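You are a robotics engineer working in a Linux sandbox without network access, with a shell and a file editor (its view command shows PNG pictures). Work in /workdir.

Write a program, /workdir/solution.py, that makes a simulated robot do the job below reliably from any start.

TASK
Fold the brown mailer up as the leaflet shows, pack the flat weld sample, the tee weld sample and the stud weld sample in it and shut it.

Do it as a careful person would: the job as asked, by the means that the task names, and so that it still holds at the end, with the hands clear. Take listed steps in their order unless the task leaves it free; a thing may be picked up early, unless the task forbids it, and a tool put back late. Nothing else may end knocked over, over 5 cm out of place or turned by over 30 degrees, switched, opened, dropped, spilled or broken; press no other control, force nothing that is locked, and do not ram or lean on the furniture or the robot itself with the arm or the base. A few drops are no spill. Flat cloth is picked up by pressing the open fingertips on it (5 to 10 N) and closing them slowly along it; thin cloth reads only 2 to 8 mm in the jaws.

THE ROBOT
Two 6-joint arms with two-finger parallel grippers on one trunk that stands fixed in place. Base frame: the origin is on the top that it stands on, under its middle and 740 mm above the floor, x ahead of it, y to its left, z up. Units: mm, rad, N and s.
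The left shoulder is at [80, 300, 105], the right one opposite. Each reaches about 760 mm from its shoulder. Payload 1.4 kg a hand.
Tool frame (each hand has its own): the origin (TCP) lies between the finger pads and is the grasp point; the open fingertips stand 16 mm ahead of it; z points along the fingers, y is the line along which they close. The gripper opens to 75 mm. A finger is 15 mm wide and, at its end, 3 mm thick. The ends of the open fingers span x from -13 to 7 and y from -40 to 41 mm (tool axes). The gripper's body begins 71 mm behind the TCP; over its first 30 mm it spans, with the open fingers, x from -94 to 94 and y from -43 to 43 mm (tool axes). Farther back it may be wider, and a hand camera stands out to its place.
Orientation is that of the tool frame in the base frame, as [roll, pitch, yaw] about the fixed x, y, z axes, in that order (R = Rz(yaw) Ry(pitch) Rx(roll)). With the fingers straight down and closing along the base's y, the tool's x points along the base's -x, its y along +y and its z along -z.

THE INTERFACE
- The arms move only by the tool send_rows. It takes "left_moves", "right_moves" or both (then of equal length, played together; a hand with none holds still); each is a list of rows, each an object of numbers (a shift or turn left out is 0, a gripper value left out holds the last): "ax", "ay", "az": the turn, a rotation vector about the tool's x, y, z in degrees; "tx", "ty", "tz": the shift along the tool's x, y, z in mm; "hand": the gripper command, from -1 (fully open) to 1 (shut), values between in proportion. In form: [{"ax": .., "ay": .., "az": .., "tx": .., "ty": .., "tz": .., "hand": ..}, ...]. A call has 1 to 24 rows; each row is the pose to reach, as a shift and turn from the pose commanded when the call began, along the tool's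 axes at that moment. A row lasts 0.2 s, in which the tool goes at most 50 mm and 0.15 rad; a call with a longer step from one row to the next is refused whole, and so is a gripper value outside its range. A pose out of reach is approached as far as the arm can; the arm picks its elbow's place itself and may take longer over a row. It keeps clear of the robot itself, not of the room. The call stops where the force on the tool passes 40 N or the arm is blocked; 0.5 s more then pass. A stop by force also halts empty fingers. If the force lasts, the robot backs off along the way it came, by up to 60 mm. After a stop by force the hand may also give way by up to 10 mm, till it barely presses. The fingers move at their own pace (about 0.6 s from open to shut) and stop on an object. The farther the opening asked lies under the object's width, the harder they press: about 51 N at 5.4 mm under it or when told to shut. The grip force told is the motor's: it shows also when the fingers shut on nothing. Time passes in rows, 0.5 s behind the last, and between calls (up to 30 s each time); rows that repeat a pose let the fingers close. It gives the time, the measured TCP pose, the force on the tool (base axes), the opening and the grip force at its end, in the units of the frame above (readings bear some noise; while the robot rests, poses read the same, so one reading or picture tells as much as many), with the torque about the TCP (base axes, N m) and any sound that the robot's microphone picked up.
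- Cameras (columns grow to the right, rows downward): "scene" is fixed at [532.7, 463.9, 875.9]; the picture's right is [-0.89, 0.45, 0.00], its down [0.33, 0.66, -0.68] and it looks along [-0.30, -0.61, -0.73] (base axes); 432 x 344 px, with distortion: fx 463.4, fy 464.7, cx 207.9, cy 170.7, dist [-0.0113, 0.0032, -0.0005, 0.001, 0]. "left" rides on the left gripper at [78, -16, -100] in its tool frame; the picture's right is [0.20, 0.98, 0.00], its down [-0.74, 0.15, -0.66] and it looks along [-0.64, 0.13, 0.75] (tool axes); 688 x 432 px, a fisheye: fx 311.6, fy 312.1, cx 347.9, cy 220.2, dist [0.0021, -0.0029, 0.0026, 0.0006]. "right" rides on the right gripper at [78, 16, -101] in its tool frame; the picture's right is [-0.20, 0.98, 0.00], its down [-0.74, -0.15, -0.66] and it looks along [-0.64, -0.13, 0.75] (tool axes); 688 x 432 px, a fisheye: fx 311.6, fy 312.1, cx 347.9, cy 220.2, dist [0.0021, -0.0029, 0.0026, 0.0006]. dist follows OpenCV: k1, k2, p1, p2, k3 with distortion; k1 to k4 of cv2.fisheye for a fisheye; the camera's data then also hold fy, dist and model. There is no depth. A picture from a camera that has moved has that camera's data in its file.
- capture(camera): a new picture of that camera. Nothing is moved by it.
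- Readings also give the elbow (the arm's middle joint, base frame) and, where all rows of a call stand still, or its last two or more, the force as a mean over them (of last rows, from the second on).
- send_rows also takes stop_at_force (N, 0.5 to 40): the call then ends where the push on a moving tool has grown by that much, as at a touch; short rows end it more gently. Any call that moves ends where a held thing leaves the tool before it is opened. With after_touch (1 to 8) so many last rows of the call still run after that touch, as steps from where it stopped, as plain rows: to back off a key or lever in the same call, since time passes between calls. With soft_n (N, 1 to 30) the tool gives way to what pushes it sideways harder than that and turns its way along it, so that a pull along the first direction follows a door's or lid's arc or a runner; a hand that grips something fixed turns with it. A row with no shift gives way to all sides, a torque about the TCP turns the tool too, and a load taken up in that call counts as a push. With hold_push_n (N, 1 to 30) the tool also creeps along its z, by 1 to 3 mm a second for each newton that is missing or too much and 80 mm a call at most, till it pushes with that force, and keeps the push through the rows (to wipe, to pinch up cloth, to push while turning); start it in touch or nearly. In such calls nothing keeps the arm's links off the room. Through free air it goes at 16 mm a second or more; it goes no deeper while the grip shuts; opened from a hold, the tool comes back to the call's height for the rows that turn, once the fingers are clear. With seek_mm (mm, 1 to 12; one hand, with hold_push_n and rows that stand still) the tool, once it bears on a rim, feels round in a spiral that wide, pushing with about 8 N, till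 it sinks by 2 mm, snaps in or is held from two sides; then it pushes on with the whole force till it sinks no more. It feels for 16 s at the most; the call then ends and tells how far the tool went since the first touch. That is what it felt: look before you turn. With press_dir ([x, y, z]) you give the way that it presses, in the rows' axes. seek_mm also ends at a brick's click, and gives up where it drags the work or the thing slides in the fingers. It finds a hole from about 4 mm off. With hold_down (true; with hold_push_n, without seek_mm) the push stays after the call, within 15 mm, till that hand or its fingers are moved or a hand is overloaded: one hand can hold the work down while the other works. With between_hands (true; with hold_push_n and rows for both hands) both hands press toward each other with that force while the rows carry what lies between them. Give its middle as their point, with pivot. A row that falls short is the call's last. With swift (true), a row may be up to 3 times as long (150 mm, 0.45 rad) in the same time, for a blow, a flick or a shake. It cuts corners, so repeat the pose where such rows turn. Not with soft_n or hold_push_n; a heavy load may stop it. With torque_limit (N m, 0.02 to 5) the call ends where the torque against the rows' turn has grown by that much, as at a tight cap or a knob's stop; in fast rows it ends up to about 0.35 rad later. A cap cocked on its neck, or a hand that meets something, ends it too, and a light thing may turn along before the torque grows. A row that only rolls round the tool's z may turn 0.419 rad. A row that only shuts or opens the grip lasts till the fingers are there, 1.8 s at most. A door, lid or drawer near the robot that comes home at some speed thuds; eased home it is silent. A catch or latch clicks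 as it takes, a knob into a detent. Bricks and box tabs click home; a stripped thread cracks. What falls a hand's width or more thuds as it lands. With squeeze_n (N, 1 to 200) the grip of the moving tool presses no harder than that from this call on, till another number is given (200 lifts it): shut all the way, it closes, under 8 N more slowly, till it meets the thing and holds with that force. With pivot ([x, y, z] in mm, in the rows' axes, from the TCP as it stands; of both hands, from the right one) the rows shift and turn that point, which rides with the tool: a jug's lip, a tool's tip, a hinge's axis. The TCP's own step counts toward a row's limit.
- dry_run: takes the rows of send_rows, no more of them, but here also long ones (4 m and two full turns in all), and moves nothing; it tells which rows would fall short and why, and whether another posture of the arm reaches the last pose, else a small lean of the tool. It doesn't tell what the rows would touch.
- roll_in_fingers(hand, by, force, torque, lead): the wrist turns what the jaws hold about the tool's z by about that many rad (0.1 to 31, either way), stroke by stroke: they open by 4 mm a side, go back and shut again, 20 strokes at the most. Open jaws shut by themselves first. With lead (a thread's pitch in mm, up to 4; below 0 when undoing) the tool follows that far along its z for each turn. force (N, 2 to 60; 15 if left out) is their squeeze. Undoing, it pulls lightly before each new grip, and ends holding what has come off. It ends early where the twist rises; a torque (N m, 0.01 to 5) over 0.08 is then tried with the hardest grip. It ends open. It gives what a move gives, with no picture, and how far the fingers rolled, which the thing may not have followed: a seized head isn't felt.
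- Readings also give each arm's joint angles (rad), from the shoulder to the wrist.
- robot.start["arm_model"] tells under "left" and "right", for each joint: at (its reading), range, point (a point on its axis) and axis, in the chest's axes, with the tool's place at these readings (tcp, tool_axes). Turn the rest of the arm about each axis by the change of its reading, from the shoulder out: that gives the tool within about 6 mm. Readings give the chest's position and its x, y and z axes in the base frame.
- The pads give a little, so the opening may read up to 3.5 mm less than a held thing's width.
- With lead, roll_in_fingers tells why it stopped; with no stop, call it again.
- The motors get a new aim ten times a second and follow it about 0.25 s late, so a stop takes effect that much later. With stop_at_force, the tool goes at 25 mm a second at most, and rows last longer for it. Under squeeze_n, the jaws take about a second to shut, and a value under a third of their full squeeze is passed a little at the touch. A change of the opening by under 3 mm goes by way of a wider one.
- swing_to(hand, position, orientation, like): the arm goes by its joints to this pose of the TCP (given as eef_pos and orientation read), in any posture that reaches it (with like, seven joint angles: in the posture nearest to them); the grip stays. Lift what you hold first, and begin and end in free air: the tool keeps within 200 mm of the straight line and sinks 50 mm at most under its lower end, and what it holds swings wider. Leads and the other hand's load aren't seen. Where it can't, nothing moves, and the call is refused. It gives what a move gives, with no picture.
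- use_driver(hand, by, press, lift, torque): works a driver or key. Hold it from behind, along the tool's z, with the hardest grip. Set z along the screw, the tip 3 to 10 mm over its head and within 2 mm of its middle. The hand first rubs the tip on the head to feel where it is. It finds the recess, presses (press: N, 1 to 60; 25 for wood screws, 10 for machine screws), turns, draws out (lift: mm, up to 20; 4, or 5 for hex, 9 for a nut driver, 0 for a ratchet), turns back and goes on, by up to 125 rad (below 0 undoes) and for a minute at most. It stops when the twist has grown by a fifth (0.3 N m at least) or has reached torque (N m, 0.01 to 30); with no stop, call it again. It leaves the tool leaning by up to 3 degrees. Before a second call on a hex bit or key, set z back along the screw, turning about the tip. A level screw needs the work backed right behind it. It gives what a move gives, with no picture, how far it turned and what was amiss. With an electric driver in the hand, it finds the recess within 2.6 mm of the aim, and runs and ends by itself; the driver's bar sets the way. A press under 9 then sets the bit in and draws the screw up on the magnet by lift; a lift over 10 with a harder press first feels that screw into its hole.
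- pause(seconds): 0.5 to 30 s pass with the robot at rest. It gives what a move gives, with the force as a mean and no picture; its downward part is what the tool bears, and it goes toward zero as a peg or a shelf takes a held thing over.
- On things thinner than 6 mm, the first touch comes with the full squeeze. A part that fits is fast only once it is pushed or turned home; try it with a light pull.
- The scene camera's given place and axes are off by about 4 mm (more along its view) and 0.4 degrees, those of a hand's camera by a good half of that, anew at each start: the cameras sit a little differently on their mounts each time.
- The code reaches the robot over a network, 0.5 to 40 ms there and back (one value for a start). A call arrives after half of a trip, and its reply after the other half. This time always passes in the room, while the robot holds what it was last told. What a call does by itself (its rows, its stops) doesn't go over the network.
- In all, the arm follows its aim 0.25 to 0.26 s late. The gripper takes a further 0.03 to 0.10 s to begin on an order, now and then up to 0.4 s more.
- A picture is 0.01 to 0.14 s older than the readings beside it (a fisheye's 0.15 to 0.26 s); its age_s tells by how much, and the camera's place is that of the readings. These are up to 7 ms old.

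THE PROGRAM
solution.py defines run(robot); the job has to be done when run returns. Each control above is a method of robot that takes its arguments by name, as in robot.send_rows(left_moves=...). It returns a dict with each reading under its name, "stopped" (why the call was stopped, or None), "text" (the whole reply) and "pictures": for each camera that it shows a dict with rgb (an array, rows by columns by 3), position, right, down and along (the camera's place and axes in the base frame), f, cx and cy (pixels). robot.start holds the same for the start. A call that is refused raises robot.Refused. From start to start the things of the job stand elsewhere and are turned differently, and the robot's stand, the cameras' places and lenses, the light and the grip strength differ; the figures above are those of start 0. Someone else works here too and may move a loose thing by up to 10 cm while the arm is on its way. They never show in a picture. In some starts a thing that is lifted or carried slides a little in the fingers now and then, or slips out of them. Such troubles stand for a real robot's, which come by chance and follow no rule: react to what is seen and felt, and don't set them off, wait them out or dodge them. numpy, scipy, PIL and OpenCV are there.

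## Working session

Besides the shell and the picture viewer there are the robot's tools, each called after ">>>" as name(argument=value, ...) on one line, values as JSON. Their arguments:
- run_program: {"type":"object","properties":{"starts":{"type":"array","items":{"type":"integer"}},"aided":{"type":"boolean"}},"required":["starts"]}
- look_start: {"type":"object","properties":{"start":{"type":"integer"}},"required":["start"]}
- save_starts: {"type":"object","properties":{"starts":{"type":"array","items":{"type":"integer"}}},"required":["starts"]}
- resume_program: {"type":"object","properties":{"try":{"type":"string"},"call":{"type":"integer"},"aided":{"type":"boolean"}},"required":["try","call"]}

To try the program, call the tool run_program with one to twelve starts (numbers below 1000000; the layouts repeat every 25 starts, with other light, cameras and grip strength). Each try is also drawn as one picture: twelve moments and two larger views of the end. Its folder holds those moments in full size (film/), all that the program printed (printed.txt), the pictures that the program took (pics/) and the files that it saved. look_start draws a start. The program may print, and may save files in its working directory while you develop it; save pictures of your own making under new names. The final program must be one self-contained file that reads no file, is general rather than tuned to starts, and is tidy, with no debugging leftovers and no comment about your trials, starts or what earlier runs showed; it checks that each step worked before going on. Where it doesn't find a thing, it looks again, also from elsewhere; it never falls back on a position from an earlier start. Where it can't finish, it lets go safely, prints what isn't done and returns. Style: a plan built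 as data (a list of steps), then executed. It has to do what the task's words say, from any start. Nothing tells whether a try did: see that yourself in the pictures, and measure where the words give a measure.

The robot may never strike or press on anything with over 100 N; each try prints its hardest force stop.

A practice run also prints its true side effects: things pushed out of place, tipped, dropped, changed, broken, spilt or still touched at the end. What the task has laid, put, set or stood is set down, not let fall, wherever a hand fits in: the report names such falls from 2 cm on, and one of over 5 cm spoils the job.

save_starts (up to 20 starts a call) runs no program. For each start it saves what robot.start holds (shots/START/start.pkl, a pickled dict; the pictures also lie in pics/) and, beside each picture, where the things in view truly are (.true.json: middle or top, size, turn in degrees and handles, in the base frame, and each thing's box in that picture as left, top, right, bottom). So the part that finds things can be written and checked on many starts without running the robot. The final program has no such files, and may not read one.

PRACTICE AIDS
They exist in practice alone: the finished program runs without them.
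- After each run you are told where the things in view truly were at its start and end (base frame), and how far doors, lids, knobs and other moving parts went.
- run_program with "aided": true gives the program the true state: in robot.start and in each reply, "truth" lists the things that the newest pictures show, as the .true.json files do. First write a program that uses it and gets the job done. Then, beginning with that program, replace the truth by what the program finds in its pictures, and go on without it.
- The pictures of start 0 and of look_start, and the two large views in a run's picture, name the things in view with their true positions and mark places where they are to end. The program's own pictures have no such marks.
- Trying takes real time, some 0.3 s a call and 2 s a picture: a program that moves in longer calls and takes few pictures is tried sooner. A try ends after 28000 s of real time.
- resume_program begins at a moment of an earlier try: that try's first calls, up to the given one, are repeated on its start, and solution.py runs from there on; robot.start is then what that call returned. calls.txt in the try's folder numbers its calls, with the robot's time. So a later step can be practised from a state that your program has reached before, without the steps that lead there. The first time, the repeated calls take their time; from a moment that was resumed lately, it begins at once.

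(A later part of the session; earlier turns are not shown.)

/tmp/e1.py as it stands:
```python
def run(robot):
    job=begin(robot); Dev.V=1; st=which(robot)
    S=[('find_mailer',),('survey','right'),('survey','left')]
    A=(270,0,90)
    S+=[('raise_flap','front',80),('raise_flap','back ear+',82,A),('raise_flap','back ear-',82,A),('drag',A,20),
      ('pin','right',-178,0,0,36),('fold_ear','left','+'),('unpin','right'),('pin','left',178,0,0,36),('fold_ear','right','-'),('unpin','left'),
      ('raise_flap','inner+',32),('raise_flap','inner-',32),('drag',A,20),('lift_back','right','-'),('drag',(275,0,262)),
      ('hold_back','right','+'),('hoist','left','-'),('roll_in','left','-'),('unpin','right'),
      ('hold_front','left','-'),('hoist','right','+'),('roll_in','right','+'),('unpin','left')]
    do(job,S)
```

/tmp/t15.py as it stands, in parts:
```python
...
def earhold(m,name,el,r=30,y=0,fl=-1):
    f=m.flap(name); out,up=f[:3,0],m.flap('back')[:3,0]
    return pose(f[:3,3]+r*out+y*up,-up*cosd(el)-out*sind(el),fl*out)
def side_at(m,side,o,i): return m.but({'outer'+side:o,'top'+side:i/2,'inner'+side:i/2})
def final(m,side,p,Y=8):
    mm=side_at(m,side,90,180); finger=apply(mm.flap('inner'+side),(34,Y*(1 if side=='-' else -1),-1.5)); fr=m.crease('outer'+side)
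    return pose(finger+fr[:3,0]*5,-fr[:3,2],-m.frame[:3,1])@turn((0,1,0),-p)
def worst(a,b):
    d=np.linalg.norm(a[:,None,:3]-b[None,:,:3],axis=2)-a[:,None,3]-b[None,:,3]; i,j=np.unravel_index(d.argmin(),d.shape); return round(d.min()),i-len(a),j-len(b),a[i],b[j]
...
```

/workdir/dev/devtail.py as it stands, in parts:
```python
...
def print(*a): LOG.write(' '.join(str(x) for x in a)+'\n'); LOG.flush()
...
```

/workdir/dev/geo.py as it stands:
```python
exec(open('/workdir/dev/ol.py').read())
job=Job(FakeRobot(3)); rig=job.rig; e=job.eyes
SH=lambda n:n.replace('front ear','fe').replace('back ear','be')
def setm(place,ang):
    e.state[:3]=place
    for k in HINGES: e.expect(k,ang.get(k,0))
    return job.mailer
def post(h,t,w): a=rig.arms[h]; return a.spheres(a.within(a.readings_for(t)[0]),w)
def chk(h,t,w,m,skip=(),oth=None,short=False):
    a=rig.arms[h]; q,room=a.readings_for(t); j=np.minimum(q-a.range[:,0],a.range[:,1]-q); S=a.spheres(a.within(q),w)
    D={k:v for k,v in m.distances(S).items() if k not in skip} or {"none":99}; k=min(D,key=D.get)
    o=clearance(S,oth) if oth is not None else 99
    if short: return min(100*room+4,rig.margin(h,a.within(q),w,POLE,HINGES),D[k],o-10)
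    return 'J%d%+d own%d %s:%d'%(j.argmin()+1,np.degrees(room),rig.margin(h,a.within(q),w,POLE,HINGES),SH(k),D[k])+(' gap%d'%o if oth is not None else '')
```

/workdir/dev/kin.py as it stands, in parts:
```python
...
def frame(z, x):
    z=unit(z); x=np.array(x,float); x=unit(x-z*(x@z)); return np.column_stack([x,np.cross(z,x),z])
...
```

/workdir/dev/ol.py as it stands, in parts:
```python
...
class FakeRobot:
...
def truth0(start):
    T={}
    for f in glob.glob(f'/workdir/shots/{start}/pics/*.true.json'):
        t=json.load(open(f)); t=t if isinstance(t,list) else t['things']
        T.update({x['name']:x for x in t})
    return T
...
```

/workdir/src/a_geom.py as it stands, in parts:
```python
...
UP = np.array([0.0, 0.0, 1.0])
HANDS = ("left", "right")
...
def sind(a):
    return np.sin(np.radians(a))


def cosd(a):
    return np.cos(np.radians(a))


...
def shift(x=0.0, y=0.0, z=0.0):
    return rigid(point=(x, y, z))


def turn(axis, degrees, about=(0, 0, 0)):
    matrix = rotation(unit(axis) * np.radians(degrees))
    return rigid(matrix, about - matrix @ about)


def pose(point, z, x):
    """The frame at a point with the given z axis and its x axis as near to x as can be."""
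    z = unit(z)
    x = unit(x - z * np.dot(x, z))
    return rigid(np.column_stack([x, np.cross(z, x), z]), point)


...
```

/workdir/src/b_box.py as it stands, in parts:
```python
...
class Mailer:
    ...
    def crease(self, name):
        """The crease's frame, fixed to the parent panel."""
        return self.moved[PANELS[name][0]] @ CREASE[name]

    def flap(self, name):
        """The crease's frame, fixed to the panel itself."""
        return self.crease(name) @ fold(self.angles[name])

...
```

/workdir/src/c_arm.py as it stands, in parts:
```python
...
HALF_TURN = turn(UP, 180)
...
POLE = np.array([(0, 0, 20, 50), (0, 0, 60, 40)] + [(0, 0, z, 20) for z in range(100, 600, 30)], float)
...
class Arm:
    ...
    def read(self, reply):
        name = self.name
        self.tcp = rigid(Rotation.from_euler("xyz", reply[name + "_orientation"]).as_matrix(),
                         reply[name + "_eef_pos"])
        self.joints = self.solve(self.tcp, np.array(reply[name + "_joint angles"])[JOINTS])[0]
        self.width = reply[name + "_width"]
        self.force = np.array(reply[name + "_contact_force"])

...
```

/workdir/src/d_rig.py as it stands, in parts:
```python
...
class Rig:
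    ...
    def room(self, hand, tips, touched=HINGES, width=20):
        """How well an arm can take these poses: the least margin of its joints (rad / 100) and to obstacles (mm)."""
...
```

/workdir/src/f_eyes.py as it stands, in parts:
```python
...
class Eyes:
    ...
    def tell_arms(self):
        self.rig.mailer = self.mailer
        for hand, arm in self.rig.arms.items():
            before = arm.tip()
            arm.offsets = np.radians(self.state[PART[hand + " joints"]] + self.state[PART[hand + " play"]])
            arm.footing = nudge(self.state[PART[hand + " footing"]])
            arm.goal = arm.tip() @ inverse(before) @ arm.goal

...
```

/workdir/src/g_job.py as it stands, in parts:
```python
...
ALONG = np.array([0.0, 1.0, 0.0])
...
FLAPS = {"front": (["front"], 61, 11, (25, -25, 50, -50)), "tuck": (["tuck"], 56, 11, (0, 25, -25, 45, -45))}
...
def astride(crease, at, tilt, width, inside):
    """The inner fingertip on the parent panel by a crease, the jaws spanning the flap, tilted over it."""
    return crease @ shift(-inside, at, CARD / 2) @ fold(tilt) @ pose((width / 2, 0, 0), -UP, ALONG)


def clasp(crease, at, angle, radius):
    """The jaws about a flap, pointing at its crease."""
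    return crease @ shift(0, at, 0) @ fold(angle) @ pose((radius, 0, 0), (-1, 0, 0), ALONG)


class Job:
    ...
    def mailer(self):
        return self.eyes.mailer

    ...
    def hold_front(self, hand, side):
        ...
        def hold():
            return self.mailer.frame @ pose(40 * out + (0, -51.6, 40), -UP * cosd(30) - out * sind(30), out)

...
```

```bash
cd /workdir; cat > /tmp/t16.py <<'E'
exec(open('/tmp/t15.py').read().split('m=setm((265,0,270)')[0])
m=setm((270,0,90),dict(front=88))
for h in HANDS:
 for fl in (np.eye(4),HALF_TURN):
  c=m.crease('back ear+'); print(h,[chk(h,t@fl,w,m,('back ear+',)) for t,w in ((astride(c,-5,-3,75,12),75),(astride(c,-5,46,55,12),55),(clasp(c,-5,90,28),3),(clasp(c,-5,151,28),3),(clasp(c,-5,143,28),3))])
  S=post(h,clasp(c,-5,151,28)@fl,3); i=(S[:-2,2]-S[:-2,3]*(S[:-2,3]>7)+99*(S[:-2,3]<=7)).argmin(); print(i,len(S),S[i])
for place in ((270,0,90),(270,-30,90),(285,-20,90),(270,0,105),(280,-20,100)):
  m=setm(place,A); t=earhold(m,'back ear-',42,27,0)
  print(place,[(chk('right',x,40,m,('back ear-',)),worst(post('right',x,40),POLE)[:2]) for x in (t,t@shift(z=-60),shift(z=25)@t@shift(z=-60),shift(z=65)@t)])
B=dict(A,back=88,**{'outer-':90,'top-':90,'inner-':90})
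for place in ((275,0,262),(275,0,270),(275,0,280)):
  m=setm(place,B); W=[post('right',final(m,'+',26),10)]
  mm=side_at(m,'+',86,11); W.append(post('right',mm.flap('inner+')@clasp(np.eye(4),-10,0,36)@HALF_TURN@turn(ALONG,-28),3)); W=np.vstack(W)
  out=np.array([-1.,0,0])
  print(place,[(x,l,chk('left',m.frame@pose(x*out+(0,-51.6,42),-UP*cosd(l)-out*sind(l),f*out),3,m,('front',),W)) for x,l,f in((40,30,1),(40,42,1),(35,50,1),(55,30,1))])
  print('   side',[(y,l,chk('left',m.frame@pose((-85,y,42),-UP*cosd(l)+ALONG*sind(l),-ALONG),9,m,('outer-','front ear-','back ear-'),W)) for y,l in((-25,20),(-25,45),(-25,60))])
E
python3 /tmp/t16.py
```

```text
left ['J4+28 own63 front:40', 'J4-9 own31 front:19', 'J4+28 own63 front:58', 'J4-415 own-18 front:10', 'J4-21 own5 front:7']
20 54 [219.8 -30.  -38.2   9. ]
left ['J6+1 own38 front:58', 'J4-7 own34 front:49', 'J6+5 own63 front:82', 'J4-70 own-19 front:27', 'J4-17 own11 front:31']
35 54 [179.3 -36.8 -33.3   9. ]
right ['J4+15 own63 front:41', 'J3+28 own45 front:31', 'J4+18 own63 front:59', 'J3+25 own25 front:30', 'J3+28 own41 front:31']
11 54 [200.4 -32.4  32.8  17. ]
right ['J6+16 own60 front:61', 'J6+15 own45 front:43', 'J6+15 own63 front:84', 'J3+13 own26 front:33', 'J6+15 own42 front:36']
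27 54 [114.1 -32.   33.1  17. ]
(270, 0, 90) [('J6+28 own22 inner-:58', (22, np.int64(-50))), ('J6+20 own-22 inner-:111', (-23, np.int64(-14))), ('J4+14 own-21 inner-:120', (-22, np.int64(-14))), ('J4+27 own39 fe-:85', (39, np.int64(-14)))]
(270, -30, 90) [('J3+28 own43 inner-:58', (46, np.int64(-14))), ('J4+18 own-8 inner-:111', (-8, np.int64(-14))), ('J4+12 own-7 inner-:120', (-7, np.int64(-14))), ('J4+25 own46 fe-:85', (47, np.int64(-14)))]
(285, -20, 90) [('J3+28 own43 inner-:58', (46, np.int64(-50))), ('J4+23 own2 inner-:111', (2, np.int64(-14))), ('J4+17 own2 inner-:126', (3, np.int64(-14))), ('J4+28 own63 fe-:85', (64, np.int64(-14)))]
(270, 0, 105) [('J3+24 own43 inner-:58', (80, np.int64(-50))), ('J3+28 own43 inner-:111', (43, np.int64(-14))), ('J4+28 own43 inner-:126', (44, np.int64(-14))), ('J3+28 own63 fe-:84', (93, np.int64(-14)))]
(280, -20, 100) [('J3+24 own43 inner-:58', (82, np.int64(-50))), ('J4+28 own41 inner-:111', (42, np.int64(-14))), ('J4+27 own42 inner-:126', (42, np.int64(-14))), ('J3+28 own63 fe-:84', (95, np.int64(-14)))]
(275, 0, 262) [(40, 30, 'J4+28 own63 inner-:18 gap-6'), (40, 42, 'J3+28 own63 inner-:9 gap29'), (35, 50, 'J3+28 own51 top-:8 gap44'), (55, 30, 'J4+28 own63 inner-:7 gap6')]
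   side [(-25, 20, 'J4+28 own63 top-:-2 gap-10'), (-25, 45, 'J3+28 own63 top-:-2 gap10'), (-25, 60, 'J3+24 own27 front:-5 gap56')]
(275, 0, 270) [(40, 30, 'J3+28 own63 inner-:18 gap-11'), (40, 42, 'J3+28 own63 inner-:10 gap24'), (35, 50, 'J3+28 own52 inner-:9 gap47'), (55, 30, 'J3+28 own63 inner-:7 gap0')]
   side [(-25, 20, 'J4+28 own63 top-:-2 gap-21'), (-25, 45, 'J3+28 own63 top-:-1 gap28'), (-25, 60, 'J5+28 own27 front:-5 gap33')]
(275, 0, 280) [(40, 30, 'J3+28 own63 top-:18 gap-1'), (40, 42, 'J3+28 own63 top-:10 gap33'), (35, 50, 'J3+27 own52 inner-:9 gap57'), (55, 30, 'J3+28 own63 inner-:7 gap8')]
   side [(-25, 20, 'J4+28 own63 top-:-2 gap-14'), (-25, 45, 'J6+28 own52 inner-:-2 gap32'), (-25, 60, 'J6+28 own27 front:-5 gap20')]
```

```bash
cd /workdir; sed -i 's/pose(40 \* out + (0, -51.6, 40), -UP \* cosd(30) - out \* sind(30), out)/pose(36 * out + (0, -51.6, 42), -UP * cosd(46) - out * sind(46), out)/' src/g_job.py
sed -i "s/('drag',A,20),('lift_back'/('drag',(275,-15,103),15),('lift_back'/" /tmp/e1.py; dev/mk2 < /tmp/e1.py
sed "s/            s.w\['gap'\]=min/            if (Z[:,2]-Z[:,3]).min()<-12: print('LOW',Dev.calls,i,h,Z[(Z[:,2]-Z[:,3]).argmin()],round(a.width),a.tip()[:3,3],a.tip()[:3,2])\n&/" dev/fake2 > /tmp/fake3; python3 /tmp/fake3 5 | grep -v "^[0-9]" | head -20;  dev/fake2 5 | tail -12
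```

```text
LOW 63 1 right [167.6 -19.5  -5.3   9. ] 39 [167.3  17.6 -34.5] [-0.1  0.4 -0.9]
LOW 63 2 right [166.9 -22.9 -10.2   9. ] 39 [166.8  14.9 -38.3] [-0.1  0.4 -0.9]
LOW 63 3 right [166.2 -25.9 -15.3   9. ] 39 [166.3  12.7 -42.3] [-0.1  0.4 -0.9]
LOW 63 4 right [165.6 -28.4 -20.6   9. ] 39 [166.   10.9 -46.3] [-0.1  0.4 -0.9]
LOW 65 0 right [165.4 -28.6 -20.1   9. ] 43 [166.1  12.2 -45. ] [-0.1  0.4 -0.9]
LOW 65 1 right [165.3 -29.  -19.7   9. ] 46 [166.2  13.5 -43.8] [-0.1  0.4 -0.9]
LOW 65 2 right [165.1 -29.3 -19.2   9. ] 50 [166.3  14.7 -42.6] [-0.1  0.4 -0.9]
LOW 65 3 right [165.  -29.7 -18.8   9. ] 53 [166.4  16.  -41.3] [-0.1  0.4 -0.9]
LOW 65 4 right [164.8 -30.  -18.3   9. ] 57 [166.4  17.2 -40.1] [-0.1  0.4 -0.9]
LOW 65 5 right [164.7 -30.4 -17.9   9. ] 61 [166.5  18.4 -38.9] [-0.1  0.4 -0.9]
LOW 65 6 right [164.5 -30.7 -17.4   9. ] 64 [166.6  19.7 -37.7] [-0.1  0.4 -0.9]
LOW 65 7 right [164.4 -31.1 -17.    9. ] 68 [166.7  20.9 -36.5] [-0.1  0.4 -0.9]
LOW 65 8 right [164.2 -31.4 -16.6   9. ] 71 [166.8  22.2 -35.3] [-0.1  0.4 -0.9]
LOW 65 9 right [164.1 -31.8 -16.1   9. ] 75 [166.9  23.4 -34. ] [-0.1  0.4 -0.9]
LOW 65 10 right [164.1 -31.8 -16.1   9. ] 75 [166.9  23.4 -34. ] [-0.1  0.4 -0.9]
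LOW 98 1 left [167.6  19.5  -5.3   9. ] 39 [167.3 -17.6 -34.5] [-0.1 -0.4 -0.9]
LOW 98 2 left [166.9  22.9 -10.2   9. ] 39 [166.8 -15.  -38.3] [-0.1 -0.4 -0.9]
LOW 98 3 left [166.2  25.8 -15.3   9. ] 39 [166.3 -12.7 -42.2] [-0.1 -0.4 -0.9]
LOW 98 4 left [165.6  28.3 -20.5   9. ] 39 [166.  -10.9 -46.2] [-0.1 -0.4 -0.9]
LOW 100 0 left [165.4  28.6 -20.1   9. ] 43 [166.1 -12.3 -45. ] [-0.1 -0.4 -0.9]
200 ('raise_flap', 'inner-', 32) t=403 pics=34 {'gap': 72, 'pole': 174, 'table': -17, 'short': 0}
210 ('drag', (275, -15, 103), 15) t=416 pics=35 {'gap': 133, 'pole': 171, 'table': 76, 'short': 0}
222 ('lift_back', 'right', '-') t=446 pics=37 {'gap': 143, 'pole': 60, 'table': 38, 'short': 0}
240 ('drag', (275, 0, 262)) t=476 pics=39 {'gap': 107, 'pole': 116, 'table': 76, 'short': 0}
246 ('hold_back', 'right', '+') t=486 pics=40 {'gap': 146, 'pole': 93, 'table': 33, 'short': 0}
257 ('hoist', 'left', '-') t=505 pics=42 {'gap': 49, 'pole': 134, 'table': 43, 'short': 0}
267 ('roll_in', 'left', '-') t=522 pics=43 {'gap': 42, 'pole': 120, 'table': 46, 'short': 0}
271 ('unpin', 'right') t=526 pics=43 {'gap': 37, 'pole': 94, 'table': 39, 'short': 0}
279 ('hold_front', 'left', '-') t=537 pics=44 {'gap': 35, 'pole': 109, 'table': 45, 'short': 0}
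290 ('hoist', 'right', '+') t=556 pics=46 {'gap': 50, 'pole': 94, 'table': 43, 'short': 0}
300 ('roll_in', 'right', '+') t=574 pics=47 {'gap': 46, 'pole': 81, 'table': 47, 'short': 0}
304 ('unpin', 'left') t=577 pics=47 {'gap': 62, 'pole': 166, 'table': 51, 'short': 0}
```

>>> run_program(starts=[5,7,15,19], aided=true)

```text
start 5: the program ran to its end; ended at 478 s after 248 calls; force stops 1, the hardest at 40 N; side effects: none; picture: runs/033_start5/film.png
truly, at the start (base frame, mm): brown mailer middle [223.0, 132.0, 2.0], turned 87.0 degrees; flat weld sample middle [232.0, 581.0, 9.0], turned -152.0 degrees; brown mailer inside top [219.0, 133.0, 3.0], turned 87.0 degrees; stud weld sample middle [51.0, 667.0, 11.0], turned 157.0 degrees; brown mailer right front ear middle [310.0, 235.0, 2.0], turned to -0.0 degrees (shut 90.0, open 0.0); brown mailer right inner wall middle [234.0, 318.0, 2.0], turned to -0.0 degrees (shut 90.0, open 0.0); brown mailer right wall top middle [232.0, 285.0, 2.0], turned to -0.0 degrees (shut 90.0, open 0.0); brown mailer right outer wall middle [230.0, 251.0, 2.0], turned to -0.0 degrees (shut 90.0, open 0.0); brown mailer front wall middle [305.0, 127.0, 2.0], turned to 0.0 degrees (shut 90.0, open 0.0); brown mailer right back ear middle [149.0, 245.0, 2.0], turned to 0.0 degrees (shut 90.0, open 0.0); brown mailer left front ear middle [297.0, 20.0, 2.0], turned to -0.0 degrees (shut 90.0, open 0.0); brown mailer back wall middle [141.0, 137.0, 2.0], turned to -0.0 degrees (shut 90.0, open 0.0); brown mailer left inner wall middle [212.0, -53.0, 2.0], turned to -0.0 degrees (shut 90.0, open 0.0); brown mailer left wall top middle [214.0, -20.0, 2.0], turned to -0.0 degrees (shut 90.0, open 0.0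); brown mailer right lid wing middle [67.0, 241.0, 2.0], turned to 0.0 degrees (shut 90.0, open 0.0); brown mailer left outer wall middle [216.0, 14.0, 2.0], turned to -0.0 degrees (shut 90.0, open 0.0)
truly, at the end (base frame, mm): brown mailer middle [277.0, -1.0, 2.0], turned 91.0 degrees; flat weld sample middle [232.0, 581.0, 9.0], turned -152.0 degrees; brown mailer inside top [273.0, -1.0, 3.0], turned 91.0 degrees; tee weld sample middle [30.0, 456.0, 9.0], turned -81.0 degrees; brown mailer left front ear middle [309.0, -85.0, 32.0], turned to 91.5 degrees (shut 90.0, open 0.0); brown mailer right inner wall middle [274.0, 184.0, 2.0], turned to 0.7 degrees (shut 90.0, open 0.0); brown mailer right wall top middle [275.0, 152.0, 2.0], turned to -0.7 degrees (shut 90.0, open 0.0); brown mailer right outer wall middle [275.0, 118.0, 2.0], turned to 0.0 degrees (shut 90.0, open 0.0); brown mailer right front ear middle [306.0, 83.0, 32.0], turned to 91.4 degrees (shut 90.0, open 0.0); brown mailer front wall middle [330.0, -1.0, 32.0], turned to 86.9 degrees (shut 90.0, open 0.0); brown mailer left outer wall middle [279.0, -120.0, 2.0], turned to 0.4 degrees (shut 90.0, open 0.0); brown mailer left wall top middle [279.0, -154.0, 2.0], turned to -0.6 degrees (shut 90.0, open 0.0); brown mailer left back ear middle [198.0, -87.0, 24.0], turned to 90.1 degrees (shut 90.0, open 0.0); brown mailer right back ear middle [195.0, 82.0, 24.0], turned to 89.9 degrees (shut 90.0, open 0.0); brown mailer left inner wall middle [280.0, -187.0, 2.0], turned to 0.6 degrees (shut 90.0, open 0.0); brown mailer back wall middle [195.0, -3.0, 2.0], turned to -0.0 degrees (shut 90.0, open 0.0)
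truly, parts that move: brown mailer right front ear turns from 90 (shut) to 0 (open) degrees: -0 at the start, -24.1 to 152.8 on the way, 91.4 at the end; brown mailer right inner wall turns from 90 (shut) to 0 (open) degrees: -0 at the start, -0 to 0.8 on the way, 0.7 at the end; brown mailer right wall top turns from 90 (shut) to 0 (open) degrees: -0 at the start, -0.7 to 0.7 on the way, -0.7 at the end; brown mailer right outer wall turns from 90 (shut) to 0 (open) degrees: -0 at the start, -0.1 to 3.9 on the way, 0 at the end; brown mailer front wall turns from 90 (shut) to 0 (open) degrees: 0 at the start, 0 to 146.8 on the way, 86.9 at the end; brown mailer right back ear turns from 90 (shut) to 0 (open) degrees: 0 at the start, 0 to 151.4 on the way, 89.9 at the end; brown mailer left front ear turns from 90 (shut) to 0 (open) degrees: -0 at the start, -24.1 to 153 on the way, 91.5 at the end; brown mailer back wall turns from 90 (shut) to 0 (open) degrees: -0 at the start, -0.1 to 3.7 on the way, -0 at the end

start 7: the program ran to its end; ended at 44 s after 27 calls; force stops 0; side effects: none; picture: runs/033_start7/film.png
truly, at the start (base frame, mm): brown mailer middle [179.0, 184.0, 2.0], turned 84.0 degrees; flat weld sample middle [72.0, 652.0, 9.0], turned 50.0 degrees; brown mailer inside top [175.0, 185.0, 3.0], turned 84.0 degrees; tee weld sample middle [169.0, 505.0, 9.0], turned -8.0 degrees; stud weld sample middle [65.0, 526.0, 11.0], turned 175.0 degrees; brown mailer right front ear middle [271.0, 282.0, 2.0], turned to -0.0 degrees (shut 90.0, open 0.0); brown mailer front wall middle [260.0, 175.0, 2.0], turned to 0.0 degrees (shut 90.0, open 0.0); brown mailer right outer wall middle [192.0, 303.0, 2.0], turned to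 -0.0 degrees (shut 90.0, open 0.0); brown mailer right wall top middle [195.0, 336.0, 2.0], turned to -0.0 degrees (shut 90.0, open 0.0); brown mailer right inner wall middle [199.0, 369.0, 2.0], turned to -0.0 degrees (shut 90.0, open 0.0); brown mailer left front ear middle [247.0, 69.0, 2.0], turned to -0.0 degrees (shut 90.0, open 0.0); brown mailer right back ear middle [110.0, 300.0, 2.0], turned to 0.0 degrees (shut 90.0, open 0.0); brown mailer back wall middle [97.0, 193.0, 2.0], turned to -0.0 degrees (shut 90.0, open 0.0); brown mailer left outer wall middle [166.0, 66.0, 2.0], turned to -0.0 degrees (shut 90.0, open 0.0); brown mailer left wall top middle [162.0, 32.0, 2.0], turned to -0.0 degrees (shut 90.0, open 0.0); brown mailer right lid wing middle [28.0, 301.0, 2.0], turned to 0.0 degrees (shut 90.0, open 0.0)
truly, at the end (base frame, mm): brown mailer middle [179.0, 184.0, 2.0], turned 84.0 degrees; flat weld sample middle [72.0, 652.0, 9.0], turned 50.0 degrees; brown mailer inside top [175.0, 185.0, 3.0], turned 84.0 degrees; tee weld sample middle [169.0, 505.0, 9.0], turned -8.0 degrees; stud weld sample middle [65.0, 526.0, 11.0], turned 175.0 degrees; brown mailer front wall middle [260.0, 175.0, 2.0], turned to 0.0 degrees (shut 90.0, open 0.0); brown mailer right front ear middle [271.0, 282.0, 2.0], turned to -0.0 degrees (shut 90.0, open 0.0); brown mailer right outer wall middle [192.0, 303.0, 2.0], turned to -0.0 degrees (shut 90.0, open 0.0); brown mailer left front ear middle [247.0, 69.0, 2.0], turned to -0.0 degrees (shut 90.0, open 0.0); brown mailer right wall top middle [195.0, 336.0, 2.0], turned to -0.0 degrees (shut 90.0, open 0.0); brown mailer back wall middle [97.0, 193.0, 2.0], turned to -0.0 degrees (shut 90.0, open 0.0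); brown mailer left outer wall middle [166.0, 66.0, 2.0], turned to -0.0 degrees (shut 90.0, open 0.0); brown mailer right back ear middle [110.0, 300.0, 2.0], turned to 0.0 degrees (shut 90.0, open 0.0); brown mailer right inner wall middle [199.0, 369.0, 2.0], turned to -0.0 degrees (shut 90.0, open 0.0); brown mailer left wall top middle [162.0, 32.0, 2.0], turned to -0.0 degrees (shut 90.0, open 0.0); brown mailer left back ear middle [87.0, 86.0, 2.0], turned to 0.0 degrees (shut 90.0, open 0.0)
truly, parts that move: brown mailer right front ear turns from 90 (shut) to 0 (open) degrees: -0 at the start, -0 to -0 on the way, -0 at the end; brown mailer front wall turns from 90 (shut) to 0 (open) degrees: 0 at the start, 0 to 0 on the way, 0 at the end; brown mailer right outer wall turns from 90 (shut) to 0 (open) degrees: -0 at the start, -0 to -0 on the way, -0 at the end; brown mailer right wall top turns from 90 (shut) to 0 (open) degrees: -0 at the start, -0 to -0 on the way, -0 at the end; brown mailer right inner wall turns from 90 (shut) to 0 (open) degrees: -0 at the start, -0 to -0 on the way, -0 at the end; brown mailer left front ear turns from 90 (shut) to 0 (open) degrees: -0 at the start, -0 to -0 on the way, -0 at the end; brown mailer right back ear turns from 90 (shut) to 0 (open) degrees: 0 at the start, 0 to 0 on the way, 0 at the end; brown mailer back wall turns from 90 (shut) to 0 (open) degrees: -0 at the start, -0 to -0 on the way, -0 at the end

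start 15: the program ran to its end; ended at 552 s after 297 calls; force stops 1, the hardest at 40 N; side effects: none; picture: runs/033_start15/film.png
truly, at the start (base frame, mm): brown mailer middle [292.0, 229.0, 2.0], turned 105.0 degrees; flat weld sample middle [313.0, 585.0, 9.0], turned 17.0 degrees; brown mailer inside top [288.0, 228.0, 3.0], turned 105.0 degrees; tee weld sample middle [203.0, 625.0, 9.0], turned -74.0 degrees; stud weld sample middle [-4.0, 506.0, 11.0], turned -16.0 degrees; brown mailer front wall middle [371.0, 251.0, 2.0], turned to 0.0 degrees (shut 90.0, open 0.0); brown mailer right front ear middle [342.0, 354.0, 2.0], turned to -0.0 degrees (shut 90.0, open 0.0); brown mailer right outer wall middle [261.0, 344.0, 2.0], turned to -0.0 degrees (shut 90.0, open 0.0); brown mailer left front ear middle [398.0, 147.0, 2.0], turned to -0.0 degrees (shut 90.0, open 0.0); brown mailer right wall top middle [252.0, 377.0, 2.0], turned to -0.0 degrees (shut 90.0, open 0.0); brown mailer right inner wall middle [243.0, 408.0, 2.0], turned to -0.0 degrees (shut 90.0, open 0.0); brown mailer left outer wall middle [324.0, 114.0, 2.0], turned to -0.0 degrees (shut 90.0, open 0.0); brown mailer back wall middle [213.0, 207.0, 2.0], turned to -0.0 degrees (shut 90.0, open 0.0); brown mailer right back ear middle [186.0, 312.0, 2.0], turned to 0.0 degrees (shut 90.0, open 0.0); brown mailer left wall top middle [333.0, 82.0, 2.0], turned to -0.0 degrees (shut 90.0, open 0.0); brown mailer left back ear middle [243.0, 104.0, 2.0], turned to 0.0 degrees (shut 90.0, open 0.0)
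truly, at the end (base frame, mm): brown mailer middle [285.0, -29.0, 2.0], turned 96.0 degrees; flat weld sample middle [313.0, 585.0, 9.0], turned 17.0 degrees; brown mailer inside top [281.0, -30.0, 3.0], turned 96.0 degrees; tee weld sample middle [203.0, 625.0, 9.0], turned -74.0 degrees; stud weld sample middle [-4.0, 506.0, 11.0], turned -16.0 degrees; brown mailer right inner wall middle [267.0, 150.0, 20.0], turned to 37.4 degrees (shut 90.0, open 0.0); brown mailer right wall top middle [270.0, 123.0, 2.0], turned to -0.1 degrees (shut 90.0, open 0.0); brown mailer right outer wall middle [273.0, 89.0, 2.0], turned to -0.0 degrees (shut 90.0, open 0.0); brown mailer right front ear middle [309.0, 58.0, 33.0], turned to 90.8 degrees (shut 90.0, open 0.0); brown mailer right back ear middle [196.0, 47.0, 24.0], turned to 90.8 degrees (shut 90.0, open 0.0); brown mailer right lid wing middle [113.0, 54.0, 2.0], turned to 1.2 degrees (shut 90.0, open 0.0); brown mailer front wall middle [340.0, -24.0, 31.0], turned to 82.7 degrees (shut 90.0, open 0.0); brown mailer back wall middle [203.0, -37.0, 2.0], turned to -0.0 degrees (shut 90.0, open 0.0); brown mailer lid middle [123.0, -45.0, 2.0], turned to 0.1 degrees (shut 90.0, open 0.0); brown mailer left front ear middle [326.0, -110.0, 33.0], turned to 91.0 degrees (shut 90.0, open 0.0); brown mailer left back ear middle [213.0, -121.0, 24.0], turned to 90.9 degrees (shut 90.0, open 0.0)
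truly, parts that move: brown mailer front wall turns from 90 (shut) to 0 (open) degrees: 0 at the start, 0 to 140.3 on the way, 82.7 at the end; brown mailer right front ear turns from 90 (shut) to 0 (open) degrees: -0 at the start, -8 to 152.3 on the way, 90.8 at the end; brown mailer right outer wall turns from 90 (shut) to 0 (open) degrees: -0 at the start, -0.2 to 0.9 on the way, -0 at the end; brown mailer left front ear turns from 90 (shut) to 0 (open) degrees: -0 at the start, -8 to 152.5 on the way, 91 at the end; brown mailer right wall top turns from 90 (shut) to 0 (open) degrees: -0 at the start, -1.8 to 1.1 on the way, -0.1 at the end; brown mailer right inner wall turns from 90 (shut) to 0 (open) degrees: -0 at the start, -0.1 to 67.9 on the way, 37.4 at the end; brown mailer left outer wall turns from 90 (shut) to 0 (open) degrees: -0 at the start, -4.6 to 0.7 on the way, 0.6 at the end; brown mailer back wall turns from 90 (shut) to 0 (open) degrees: -0 at the start, -0.2 to 1.9 on the way, -0 at the end

start 19: the program ran to its end; ended at 505 s after 257 calls; force stops 1, the hardest at 40 N; side effects: none; picture: runs/033_start19/film.png
truly, at the start (base frame, mm): brown mailer middle [250.0, 147.0, 2.0], turned 122.0 degrees; flat weld sample middle [106.0, 469.0, 9.0], turned 4.0 degrees; brown mailer inside top [247.0, 145.0, 3.0], turned 122.0 degrees; tee weld sample middle [166.0, 587.0, 9.0], turned -103.0 degrees; stud weld sample middle [343.0, 540.0, 11.0], turned -14.0 degrees; brown mailer front wall middle [320.0, 190.0, 2.0], turned to 0.0 degrees (shut 90.0, open 0.0); brown mailer right front ear middle [262.0, 281.0, 2.0], turned to -0.0 degrees (shut 90.0, open 0.0); brown mailer left front ear middle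 [375.0, 97.0, 2.0], turned to -0.0 degrees (shut 90.0, open 0.0); brown mailer right outer wall middle [188.0, 248.0, 2.0], turned to -0.0 degrees (shut 90.0, open 0.0); brown mailer right wall top middle [170.0, 277.0, 2.0], turned to -0.0 degrees (shut 90.0, open 0.0); brown mailer right inner wall middle [153.0, 305.0, 2.0], turned to -0.0 degrees (shut 90.0, open 0.0); brown mailer left outer wall middle [312.0, 45.0, 2.0], turned to -0.0 degrees (shut 90.0, open 0.0); brown mailer left wall top middle [330.0, 17.0, 2.0], turned to -0.0 degrees (shut 90.0, open 0.0); brown mailer left inner wall middle [347.0, -12.0, 2.0], turned to -0.0 degrees (shut 90.0, open 0.0); brown mailer back wall middle [180.0, 104.0, 2.0], turned to -0.0 degrees (shut 90.0, open 0.0); brown mailer right back ear middle [125.0, 196.0, 2.0], turned to 0.0 degrees (shut 90.0, open 0.0)
truly, at the end (base frame, mm): brown mailer middle [270.0, 13.0, 2.0], turned 91.0 degrees; flat weld sample middle [106.0, 469.0, 9.0], turned 4.0 degrees; brown mailer inside top [266.0, 12.0, 3.0], turned 91.0 degrees; tee weld sample middle [166.0, 587.0, 9.0], turned -103.0 degrees; stud weld sample middle [343.0, 540.0, 11.0], turned -14.0 degrees; brown mailer left front ear middle [302.0, -71.0, 32.0], turned to 91.5 degrees (shut 90.0, open 0.0); brown mailer right inner wall middle [265.0, 198.0, 2.0], turned to 0.6 degrees (shut 90.0, open 0.0); brown mailer right wall top middle [266.0, 165.0, 2.0], turned to -0.6 degrees (shut 90.0, open 0.0); brown mailer right outer wall middle [267.0, 132.0, 2.0], turned to 0.0 degrees (shut 90.0, open 0.0); brown mailer right front ear middle [298.0, 98.0, 32.0], turned to 91.0 degrees (shut 90.0, open 0.0); brown mailer front wall middle [323.0, 14.0, 32.0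], turned to 87.4 degrees (shut 90.0, open 0.0); brown mailer left outer wall middle [273.0, -106.0, 2.0], turned to 0.6 degrees (shut 90.0, open 0.0); brown mailer left back ear middle [191.0, -74.0, 24.0], turned to 89.9 degrees (shut 90.0, open 0.0); brown mailer left wall top middle [273.0, -140.0, 2.0], turned to -0.7 degrees (shut 90.0, open 0.0); brown mailer right back ear middle [187.0, 96.0, 24.0], turned to 88.9 degrees (shut 90.0, open 0.0); brown mailer left inner wall middle [274.0, -173.0, 3.0], turned to 0.7 degrees (shut 90.0, open 0.0)
truly, parts that move: brown mailer front wall turns from 90 (shut) to 0 (open) degrees: 0 at the start, 0 to 148 on the way, 87.4 at the end; brown mailer right front ear turns from 90 (shut) to 0 (open) degrees: -0 at the start, -27.8 to 152.2 on the way, 91 at the end; brown mailer left front ear turns from 90 (shut) to 0 (open) degrees: -0 at the start, -27.8 to 152.9 on the way, 91.5 at the end; brown mailer right outer wall turns from 90 (shut) to 0 (open) degrees: -0 at the start, -0 to 0.9 on the way, 0 at the end; brown mailer right wall top turns from 90 (shut) to 0 (open) degrees: -0 at the start, -0.6 to 0.3 on the way, -0.6 at the end; brown mailer right inner wall turns from 90 (shut) to 0 (open) degrees: -0 at the start, -0 to 0.6 on the way, 0.6 at the end; brown mailer left outer wall turns from 90 (shut) to 0 (open) degrees: -0 at the start, -0.6 to 0.6 on the way, 0.6 at the end; brown mailer left wall top turns from 90 (shut) to 0 (open) degrees: -0 at the start, -0.7 to 0.5 on the way, -0.7 at the end
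```

```bash
cd /workdir; tail -22 runs/033_start7/log.txt | cut -c1-170; echo; for s in 5 15 19; do echo "--- $s"; grep -E "^==|TROUB|STOP|FAILED" runs/033_start$s/log.txt | cut -c1-150; done; echo; tail -42 runs/033_start5/log.txt | cut -c1-150
```

```text
1 wait M179,184,84
== 2 ('find_mailer',) t=1
7 look r  391/431 d -1,2,0  
10 look r  326/366 d 0,2,0  
13 look r  364/385 d 0,3,0  
17 look r  285/329 d 0,3,0  
== 17 ('survey', 'right') t=24
21 look l  210/230 d -1,3,0  
24 look l  376/430 d 0,4,0  
27 look l  266/291 d 0,3,0  
== 27 ('survey', 'left') t=44
TROUBLE neither arm has room for this step
== 27 trouble t=44

--- 5
== 2 ('find_mailer',) t=1
== 17 ('survey', 'right') t=22
== 30 ('survey', 'left') t=43
50 l -25,-77,1 e -1,0,2 F 0,0,4 w64.6 M222,132,86  STOP stopped in row 1 (left hand): the force on the tool passed its limit at 40 N (the readings
== 88 ('raise_flap', 'front', 80) t=158
== 141 ('raise_flap', 'back ear+', 82) t=266
== 199 ('raise_flap', 'back ear-', 82) t=382
== 199 ('drag', (270, 0, 90), 20) t=382
== 208 ('pin', 'right', -178) t=394
== 223 ('fold_ear', 'left', '+') t=430
== 225 ('unpin', 'right') t=433
== 232 ('pin', 'left', 178) t=440
== 246 ('fold_ear', 'right', '-') t=475
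== 248 ('unpin', 'left') t=478
TROUBLE neither arm has room for this step
== 248 trouble t=478
--- 15
== 2 ('find_mailer',) t=1
== 16 ('survey', 'right') t=22
== 29 ('survey', 'left') t=40
62 l 30,-72,20 e -1,-4,-3 F 1,4,8 w57.8 M273,224,103 front=40  STOP stopped in row 5 (left hand): the force on the tool passed its limit at 40 N (the 
87 l 27,-24,20 e 0,0,8 F 1,0,6 w3.3 M251,220,101 front=139 fe+=-4 fe-=-4  STOP row 12 (row 12: the arm would meet the robot's body; short by 10.0 mm a
== 94 ('raise_flap', 'front', 80) t=166
== 148 ('raise_flap', 'back ear+', 82) t=272
== 210 ('raise_flap', 'back ear-', 82) t=386
== 210 ('drag', (270, 0, 90), 20) t=386
== 220 ('pin', 'right', -178) t=400
== 235 ('fold_ear', 'left', '+') t=435
== 237 ('unpin', 'right') t=438
== 245 ('pin', 'left', 178) t=446
== 260 ('fold_ear', 'right', '-') t=482
== 262 ('unpin', 'left') t=484
== 297 ('raise_flap', 'inner+', 32) t=552
TROUBLE neither arm has room for this step
== 297 trouble t=552
--- 19
== 2 ('find_mailer',) t=1
== 16 ('survey', 'right') t=21
== 29 ('survey', 'left') t=40
40 l 26,-71,20 e -2,-5,0 F 2,0,-1 w56.5 M249,146,121 front=13  STOP stopped in row 5 (left hand): the force on the tool passed its limit at 40 N (the 
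== 82 ('raise_flap', 'front', 80) t=154
== 153 ('raise_flap', 'back ear+', 82) t=294
== 207 ('raise_flap', 'back ear-', 82) t=407
== 207 ('drag', (270, 0, 90), 20) t=407
== 216 ('pin', 'right', -178) t=420
== 231 ('fold_ear', 'left', '+') t=456
== 233 ('unpin', 'right') t=459
== 240 ('pin', 'left', 178) t=466
== 255 ('fold_ear', 'right', '-') t=502
== 257 ('unpin', 'left') t=505
TROUBLE neither arm has room for this step
== 257 trouble t=505

161 look l  293/361 d -2,-1,0 back ear+:94/90 
166 l -101,80,1 e -1,-3,-1 F -3,-2,23 w52.3 M280,16,96  
167 l -93,81,14 e 3,-5,-6 F -6,1,14 w30.2 M279,18,97 be-=79  
168 l -86,81,14 e 2,-3,-7 F -7,1,17 w25.2 M280,22,96 be-=105  
169 l -101,81,30 e 1,-3,-5 F -5,0,15 w73.7 be-=52  
170 l -104,80,45 e 1,-1,-4 F 0,-1,-3 w74.9 M279,25,96  
173 look l  325/391 d -3,-1,0 back ear+:94/90 
178 look l  291/367 d -1,-1,0 back ear+:93/90 
180 l 24,-52,43 e 0,1,-1 F 3,4,2 w2.6 M277,25,96  
181 l 21,-50,43 e 1,1,0 F 6,4,0 w2.4 M272,3,91 front=90  
182 l 21,-50,44 e 2,0,0 F 1,-1,0 w50.2 front=88  
187 look l  333/397 d -2,-2,0 back ear+:93/90 
189 l -106,79,17 e 6,2,4 F 3,0,6 w11.5 M272,1,91 be-=68  
190 l -87,78,23 e 0,1,-2 F -8,-3,0 w2.6 M271,3,91 be-=89  
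192 l -71,77,12 e 1,3,-2 F 0,1,4 w2.2 M270,7,91 be-=151  
194 l -73,85,23 e -12,-3,-1 F 6,2,0 w2.2 M278,-10,91 t1z4 be-=92  
195 l -83,83,23 e -2,-1,-1 F 8,2,-1 w49.9 M276,-1,91 be-=90  
199 look l  348/409 d -2,-2,0  
== 199 ('raise_flap', 'back ear-', 82) t=382
== 199 ('drag', (270, 0, 90), 20) t=382
204 look r  233/261 d -1,-2,0  
== 208 ('pin', 'right', -178) t=394
211 look l  302/403 d 0,-2,0 back ear+:93/90 
215 l 114,-54,41 e -2,0,0 F 1,0,4 w1.9 fe+=-0  
217 l 56,-38,42 e 2,0,0 F 6,5,1 w1.9 fe+=152  
219 l 82,-22,42 e 0,-3,0 F -4,-2,6 w1.9 fe+=94  
220 l 82,-22,42 e -1,-2,0 F -1,-1,2 w24.0 fe+=91  
223 look l  123/157 d -1,0,0 back ear+:93/90 
== 223 ('fold_ear', 'left', '+') t=430
== 225 ('unpin', 'right') t=433
228 look l  185/234 d -1,0,0 back ear+:93/90 
== 232 ('pin', 'left', 178) t=440
235 look r  310/359 d 0,0,0 back ear+:92/90 
238 r -116,-53,41 e -1,0,1 F -1,-1,5 w1.9 fe-=-0  
240 r -58,-39,42 e 0,0,2 F -7,5,3 w1.9 fe-=152  
242 r -84,-22,42 e 0,0,1 F 3,-2,7 w1.9 fe-=94  
243 r -84,-22,42 e 0,-1,0 F 2,-1,2 w24.0 fe-=92  
246 look r  166/175 d 0,-2,0 back ear+:92/90 
== 246 ('fold_ear', 'right', '-') t=475
== 248 ('unpin', 'left') t=478
TROUBLE neither arm has room for this step
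== 248 trouble t=478
```

```bash
cd /workdir; tail -36 runs/033_start15/log.txt | cut -c1-130; cat >> dev/geo.py <<'E'
def load(run,call=None):
    global job,rig,e
    st=int(run.split('start')[1]); job=Job(FakeRobot(st)); rig=job.rig; e=job.eyes
    M=pickle.load(open(f'/workdir/runs/{run}/marks.pkl','rb')); m=[x for x in M if call is None or x['calls']<=call][-1]
    for h,a in rig.arms.items(): a.__dict__.update(m['arms'][h])
    rig.push=m['push']; e.__dict__.update(m['eyes']); job.__dict__.update(m['job']); e.tell_arms(); return job.mailer
E
cat > /tmp/t17.py <<'E'
exec(open('/workdir/dev/geo.py').read())
for run,name in (('033_start5','inner+'),('033_start15','inner-')):
  m=load(run); c=m.crease(name); print(run,m.place)
  for h in HANDS:
    for fl in (np.eye(4),HALF_TURN):
      for at in (22,0): print(h,at,[chk(h,t@fl,20,m,(name,'top'+name[-1])) for t in (astride(c,at,-3,75,2),astride(c,at,46,55,2),clasp(c,at,90,39))])
E
python3 /tmp/t17.py
```

```text
229 l 58,-41,42 e 2,-2,3 F 6,5,-3 w2.0 t1z4 fe+=151 outer-=-4 inner-=2  
230 wait t1z4
231 l 85,-25,44 e -1,-3,1 F -4,-4,2 w2.0 fe+=94 outer-=-0  
232 l 85,-25,44 e -2,-3,1 F -5,-4,2 w23.8 fe+=91  
235 look l  182/206 d 0,3,0 back ear+:94/90 
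== 235 ('fold_ear', 'left', '+') t=435
== 237 ('unpin', 'right') t=438
240 look l  248/285 d 0,2,0 back ear+:94/90 
== 245 ('pin', 'left', 178) t=446
248 look r  316/371 d 0,2,0 back ear+:94/90 
254 r -56,-43,42 e 0,1,1 F -4,5,-1 w2.0 fe-=152  
256 r -82,-26,45 e 1,0,0 F 2,-2,5 w2.0 fe-=94  
257 r -82,-26,45 e 1,1,0 F 1,0,2 w23.8 fe-=91  
260 look r  163/184 d 1,0,0 back ear+:94/90 
== 260 ('fold_ear', 'right', '-') t=482
== 262 ('unpin', 'left') t=484
269 look r  254/296 d 1,2,0  
273 r 188,21,1 e 0,3,-3 F -3,1,19 w55.4 M279,-16,93  
274 r 181,20,13 e -2,4,-6 F 6,-1,18 w55.4 M281,-17,94 inner+=22  
275 r 180,21,18 e -5,5,-7 F 6,0,19 w55.4 inner+=35  
276 r 176,21,23 e -7,6,-12 F 5,-1,18 w55.4 be+=99 inner+=47  
277 wait M283,-18,94
278 r 183,22,30 e -7,7,-13 F 1,0,18 w73.3 inner+=24  
279 r 185,20,45 e 0,2,-5 F 0,-1,-3 w74.6 M282,-20,94 be+=92  
282 look r  226/260 d 0,2,0  
287 r 194,23,5 e -12,3,0 F 9,-3,4 w63.4 M282,-26,94 inner+=22  
289 r 193,21,2 e -6,5,-2 F 2,-1,16 w50.8 M283,-24,95  
290 r 189,19,14 e -12,7,-6 F 5,1,21 w50.8 M285,-29,96 inner+=47  
291 r 184,19,21 e -15,9,-13 F 0,0,27 w50.8 be+=97 inner+=68  
293 r 191,19,30 e -15,10,-14 F 0,1,21 w73.6 be+=100 inner+=37  
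294 r 192,19,45 e -7,4,-9 F 0,-1,-4 w74.9 be+=93  
295 r 201,19,67 e 10,-2,3 F -6,2,-1 w74.9 be+=91  
297 look r  253/297 d -1,3,0  
== 297 ('raise_flap', 'inner+', 32) t=552
TROUBLE neither arm has room for this step
== 297 trouble t=552
033_start5 [277.4  -2.5  90.9]
left 22 ['J4+28 own68 front:59', 'J4+0 own55 fe+:-15', 'J4+27 own68 front:45']
left 0 ['J4+28 own68 front:60', 'J4-1 own54 fe+:-16', 'J4+27 own68 front:38']
left 22 ['J6-185 own40 be+:58', 'J4+1 own57 be+:-3', 'J6-15 own67 be+:59']
left 0 ['J6-405 own58 be+:52', 'J4+1 own57 be+:-3', 'J6-19 own68 fe+:65']
right 22 ['J3-745 own67 front:35', 'J6+28 own58 front:-13', 'J3-206 own67 front:42']
right 0 ['J3-920 own67 front:30', 'J6+28 own58 fe+:-12', 'J3-395 own67 front:28']
right 22 ['J3-158 own67 be+:65', 'J6+7 own57 be+:-2', 'J6+6 own67 be+:55']
right 0 ['J3-274 own67 be+:61', 'J6+5 own57 be+:-2', 'J6+3 own67 fe+:54']
033_start15 [284.5 -26.2  95.9]
left 22 ['J3-975 own65 be-:35', 'J6+10 own58 fe-:-6', 'J3-390 own65 fe-:36']
left 0 ['J3-880 own65 be-:38', 'J6+12 own58 be-:-2', 'J3-288 own65 fe-:43']
left 22 ['J3-1534 own65 front:16', 'J6+28 own58 fe-:-11', 'J3-982 own65 fe-:21']
left 0 ['J3-1382 own65 front:15', 'J6+28 own58 fe-:-12', 'J3-820 own65 fe-:26']
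right 22 ['J6-1615 own65 be-:21', 'J6-9 own52 be-:-5', 'J6-1015 own65 fe-:44']
right 0 ['J6-1447 own59 be-:24', 'J6-6 own53 be-:-7', 'J6-833 own65 be-:49']
right 22 ['J4+28 own65 front:59', 'J4+7 own57 fe-:-13', 'J4+28 own65 front:36']
right 0 ['J4+28 own65 front:61', 'J4+8 own57 fe-:-14', 'J4+28 own65 front:40']
```

```bash
cd /workdir; cat > /tmp/t18.py <<'E'
exec(open('/workdir/dev/geo.py').read())
def rooms(name,end):
    names,length,inside,spots=FLAPS[name]; c=job.mailer.crease(name)
    return max((round(rig.room(h,[t@fl for t in [astride(c,at,-3,75,inside),astride(c,at,46,55,inside),clasp(c,at,90,length-20),clasp(c,at,end,length-20)]],names)),h,at) for h in HANDS for fl in (np.eye(4),HALF_TURN) for at in spots)
m=load('033_start7'); print([rooms('front',x) for x in(151,143,132,120,105)])
for p in((270,0,90),(270,0,110),(270,0,125),(270,0,70),(270,40,110)):
    setm(p,{}); print(p,[rooms('front',x) for x in(151,143)],[rooms('back ear'+s,151) for s in '+-'])
for p in((270,0,90),):
    setm(p,{'front':88}); print(p,[rooms('inner'+s,90) for s in '+-'])
    setm(p,{'front':88,'inner+':38,'inner-':38}); print(p,[rooms('back ear'+s,151) for s in '+-'])
for st in range(25):
    T=truth0(st)['brown mailer']; setm((*T['centre'][:2],T['yaw']),{}); print(st,job.mailer.place,[rooms('front',x)[0] for x in(151,143,132,120,105)])
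E
python3 /tmp/t18.py
```

```text
[(-22, 'left', -25), (-12, 'left', -50), (-1, 'left', -50), (20, 'left', -50), (22, 'left', -50)]
(270, 0, 90) [(32, 'right', -25), (43, 'right', -50)] [(26, 'right', -1), (26, 'left', 9)]
(270, 0, 110) [(32, 'right', -25), (44, 'left', 50)] [(25, 'right', -1), (25, 'left', 9)]
(270, 0, 125) [(32, 'right', -25), (38, 'right', -50)] [(25, 'right', -1), (18, 'left', 9)]
(270, 0, 70) [(32, 'right', -25), (45, 'right', -50)] [(27, 'right', -1), (25, 'left', 9)]
(270, 40, 110) [(32, 'left', 50), (48, 'left', 50)] [(26, 'right', -1), (26, 'left', 9)]
(270, 0, 90) [(6, 'left', 22), (8, 'right', -22)]
(270, 0, 90) [(26, 'right', -1), (26, 'left', 9)]
0 [ 191. -166.   71.] [22, 40, 39, 46, 46]
1 [ 223. -222.   63.] [22, 18, 20, 34, 35]
2 [ 173. -106.  110.] [5, 5, 17, 41, 41]
3 [223. -50.  75.] [32, 45, 53, 53, 53]
4 [ 256. -234.  125.] [20, 29, 39, 39, 39]
5 [223. 132.  87.] [26, 41, 51, 51, 51]
6 [192. 105.  65.] [17, 27, 38, 51, 51]
7 [179. 184.  84.] [-20, -13, 2, 23, 24]
8 [ 158. -103.  103.] [-16, -7, 8, 25, 26]
9 [ 243. -164.   -3.] [-10, -1, 12, 18, 18]
10 [ 239. -282.   84.] [4, 5, 21, 31, 31]
11 [ 199. -210.   92.] [-10, -13, -4, 19, 23]
12 [ 176. -178.   82.] [-25, 11, 11, 23, 24]
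13 [207. -97. 103.] [16, 25, 48, 51, 51]
14 [184. -88. 101.] [2, 7, 26, 48, 51]
15 [292. 229. 105.] [31, 49, 51, 51, 51]
16 [ 191. -135.  114.] [10, 15, 30, 44, 44]
17 [ 256. -336.  120.] [25, 32, 50, 53, 54]
18 [ 186. -169.   51.] [31, 41, 51, 52, 52]
19 [250. 147. 122.] [32, 49, 50, 50, 50]
20 [231. 130. 101.] [31, 49, 50, 50, 50]
21 [ 266. -266.   72.] [23, 25, 37, 51, 51]
22 [ 252. -297.  -42.] [-8, 2, 15, 22, 22]
23 [ 299. -350.  119.] [31, 49, 52, 52, 52]
24 [176. -69.  77.] [0, 15, 40, 51, 51]
```

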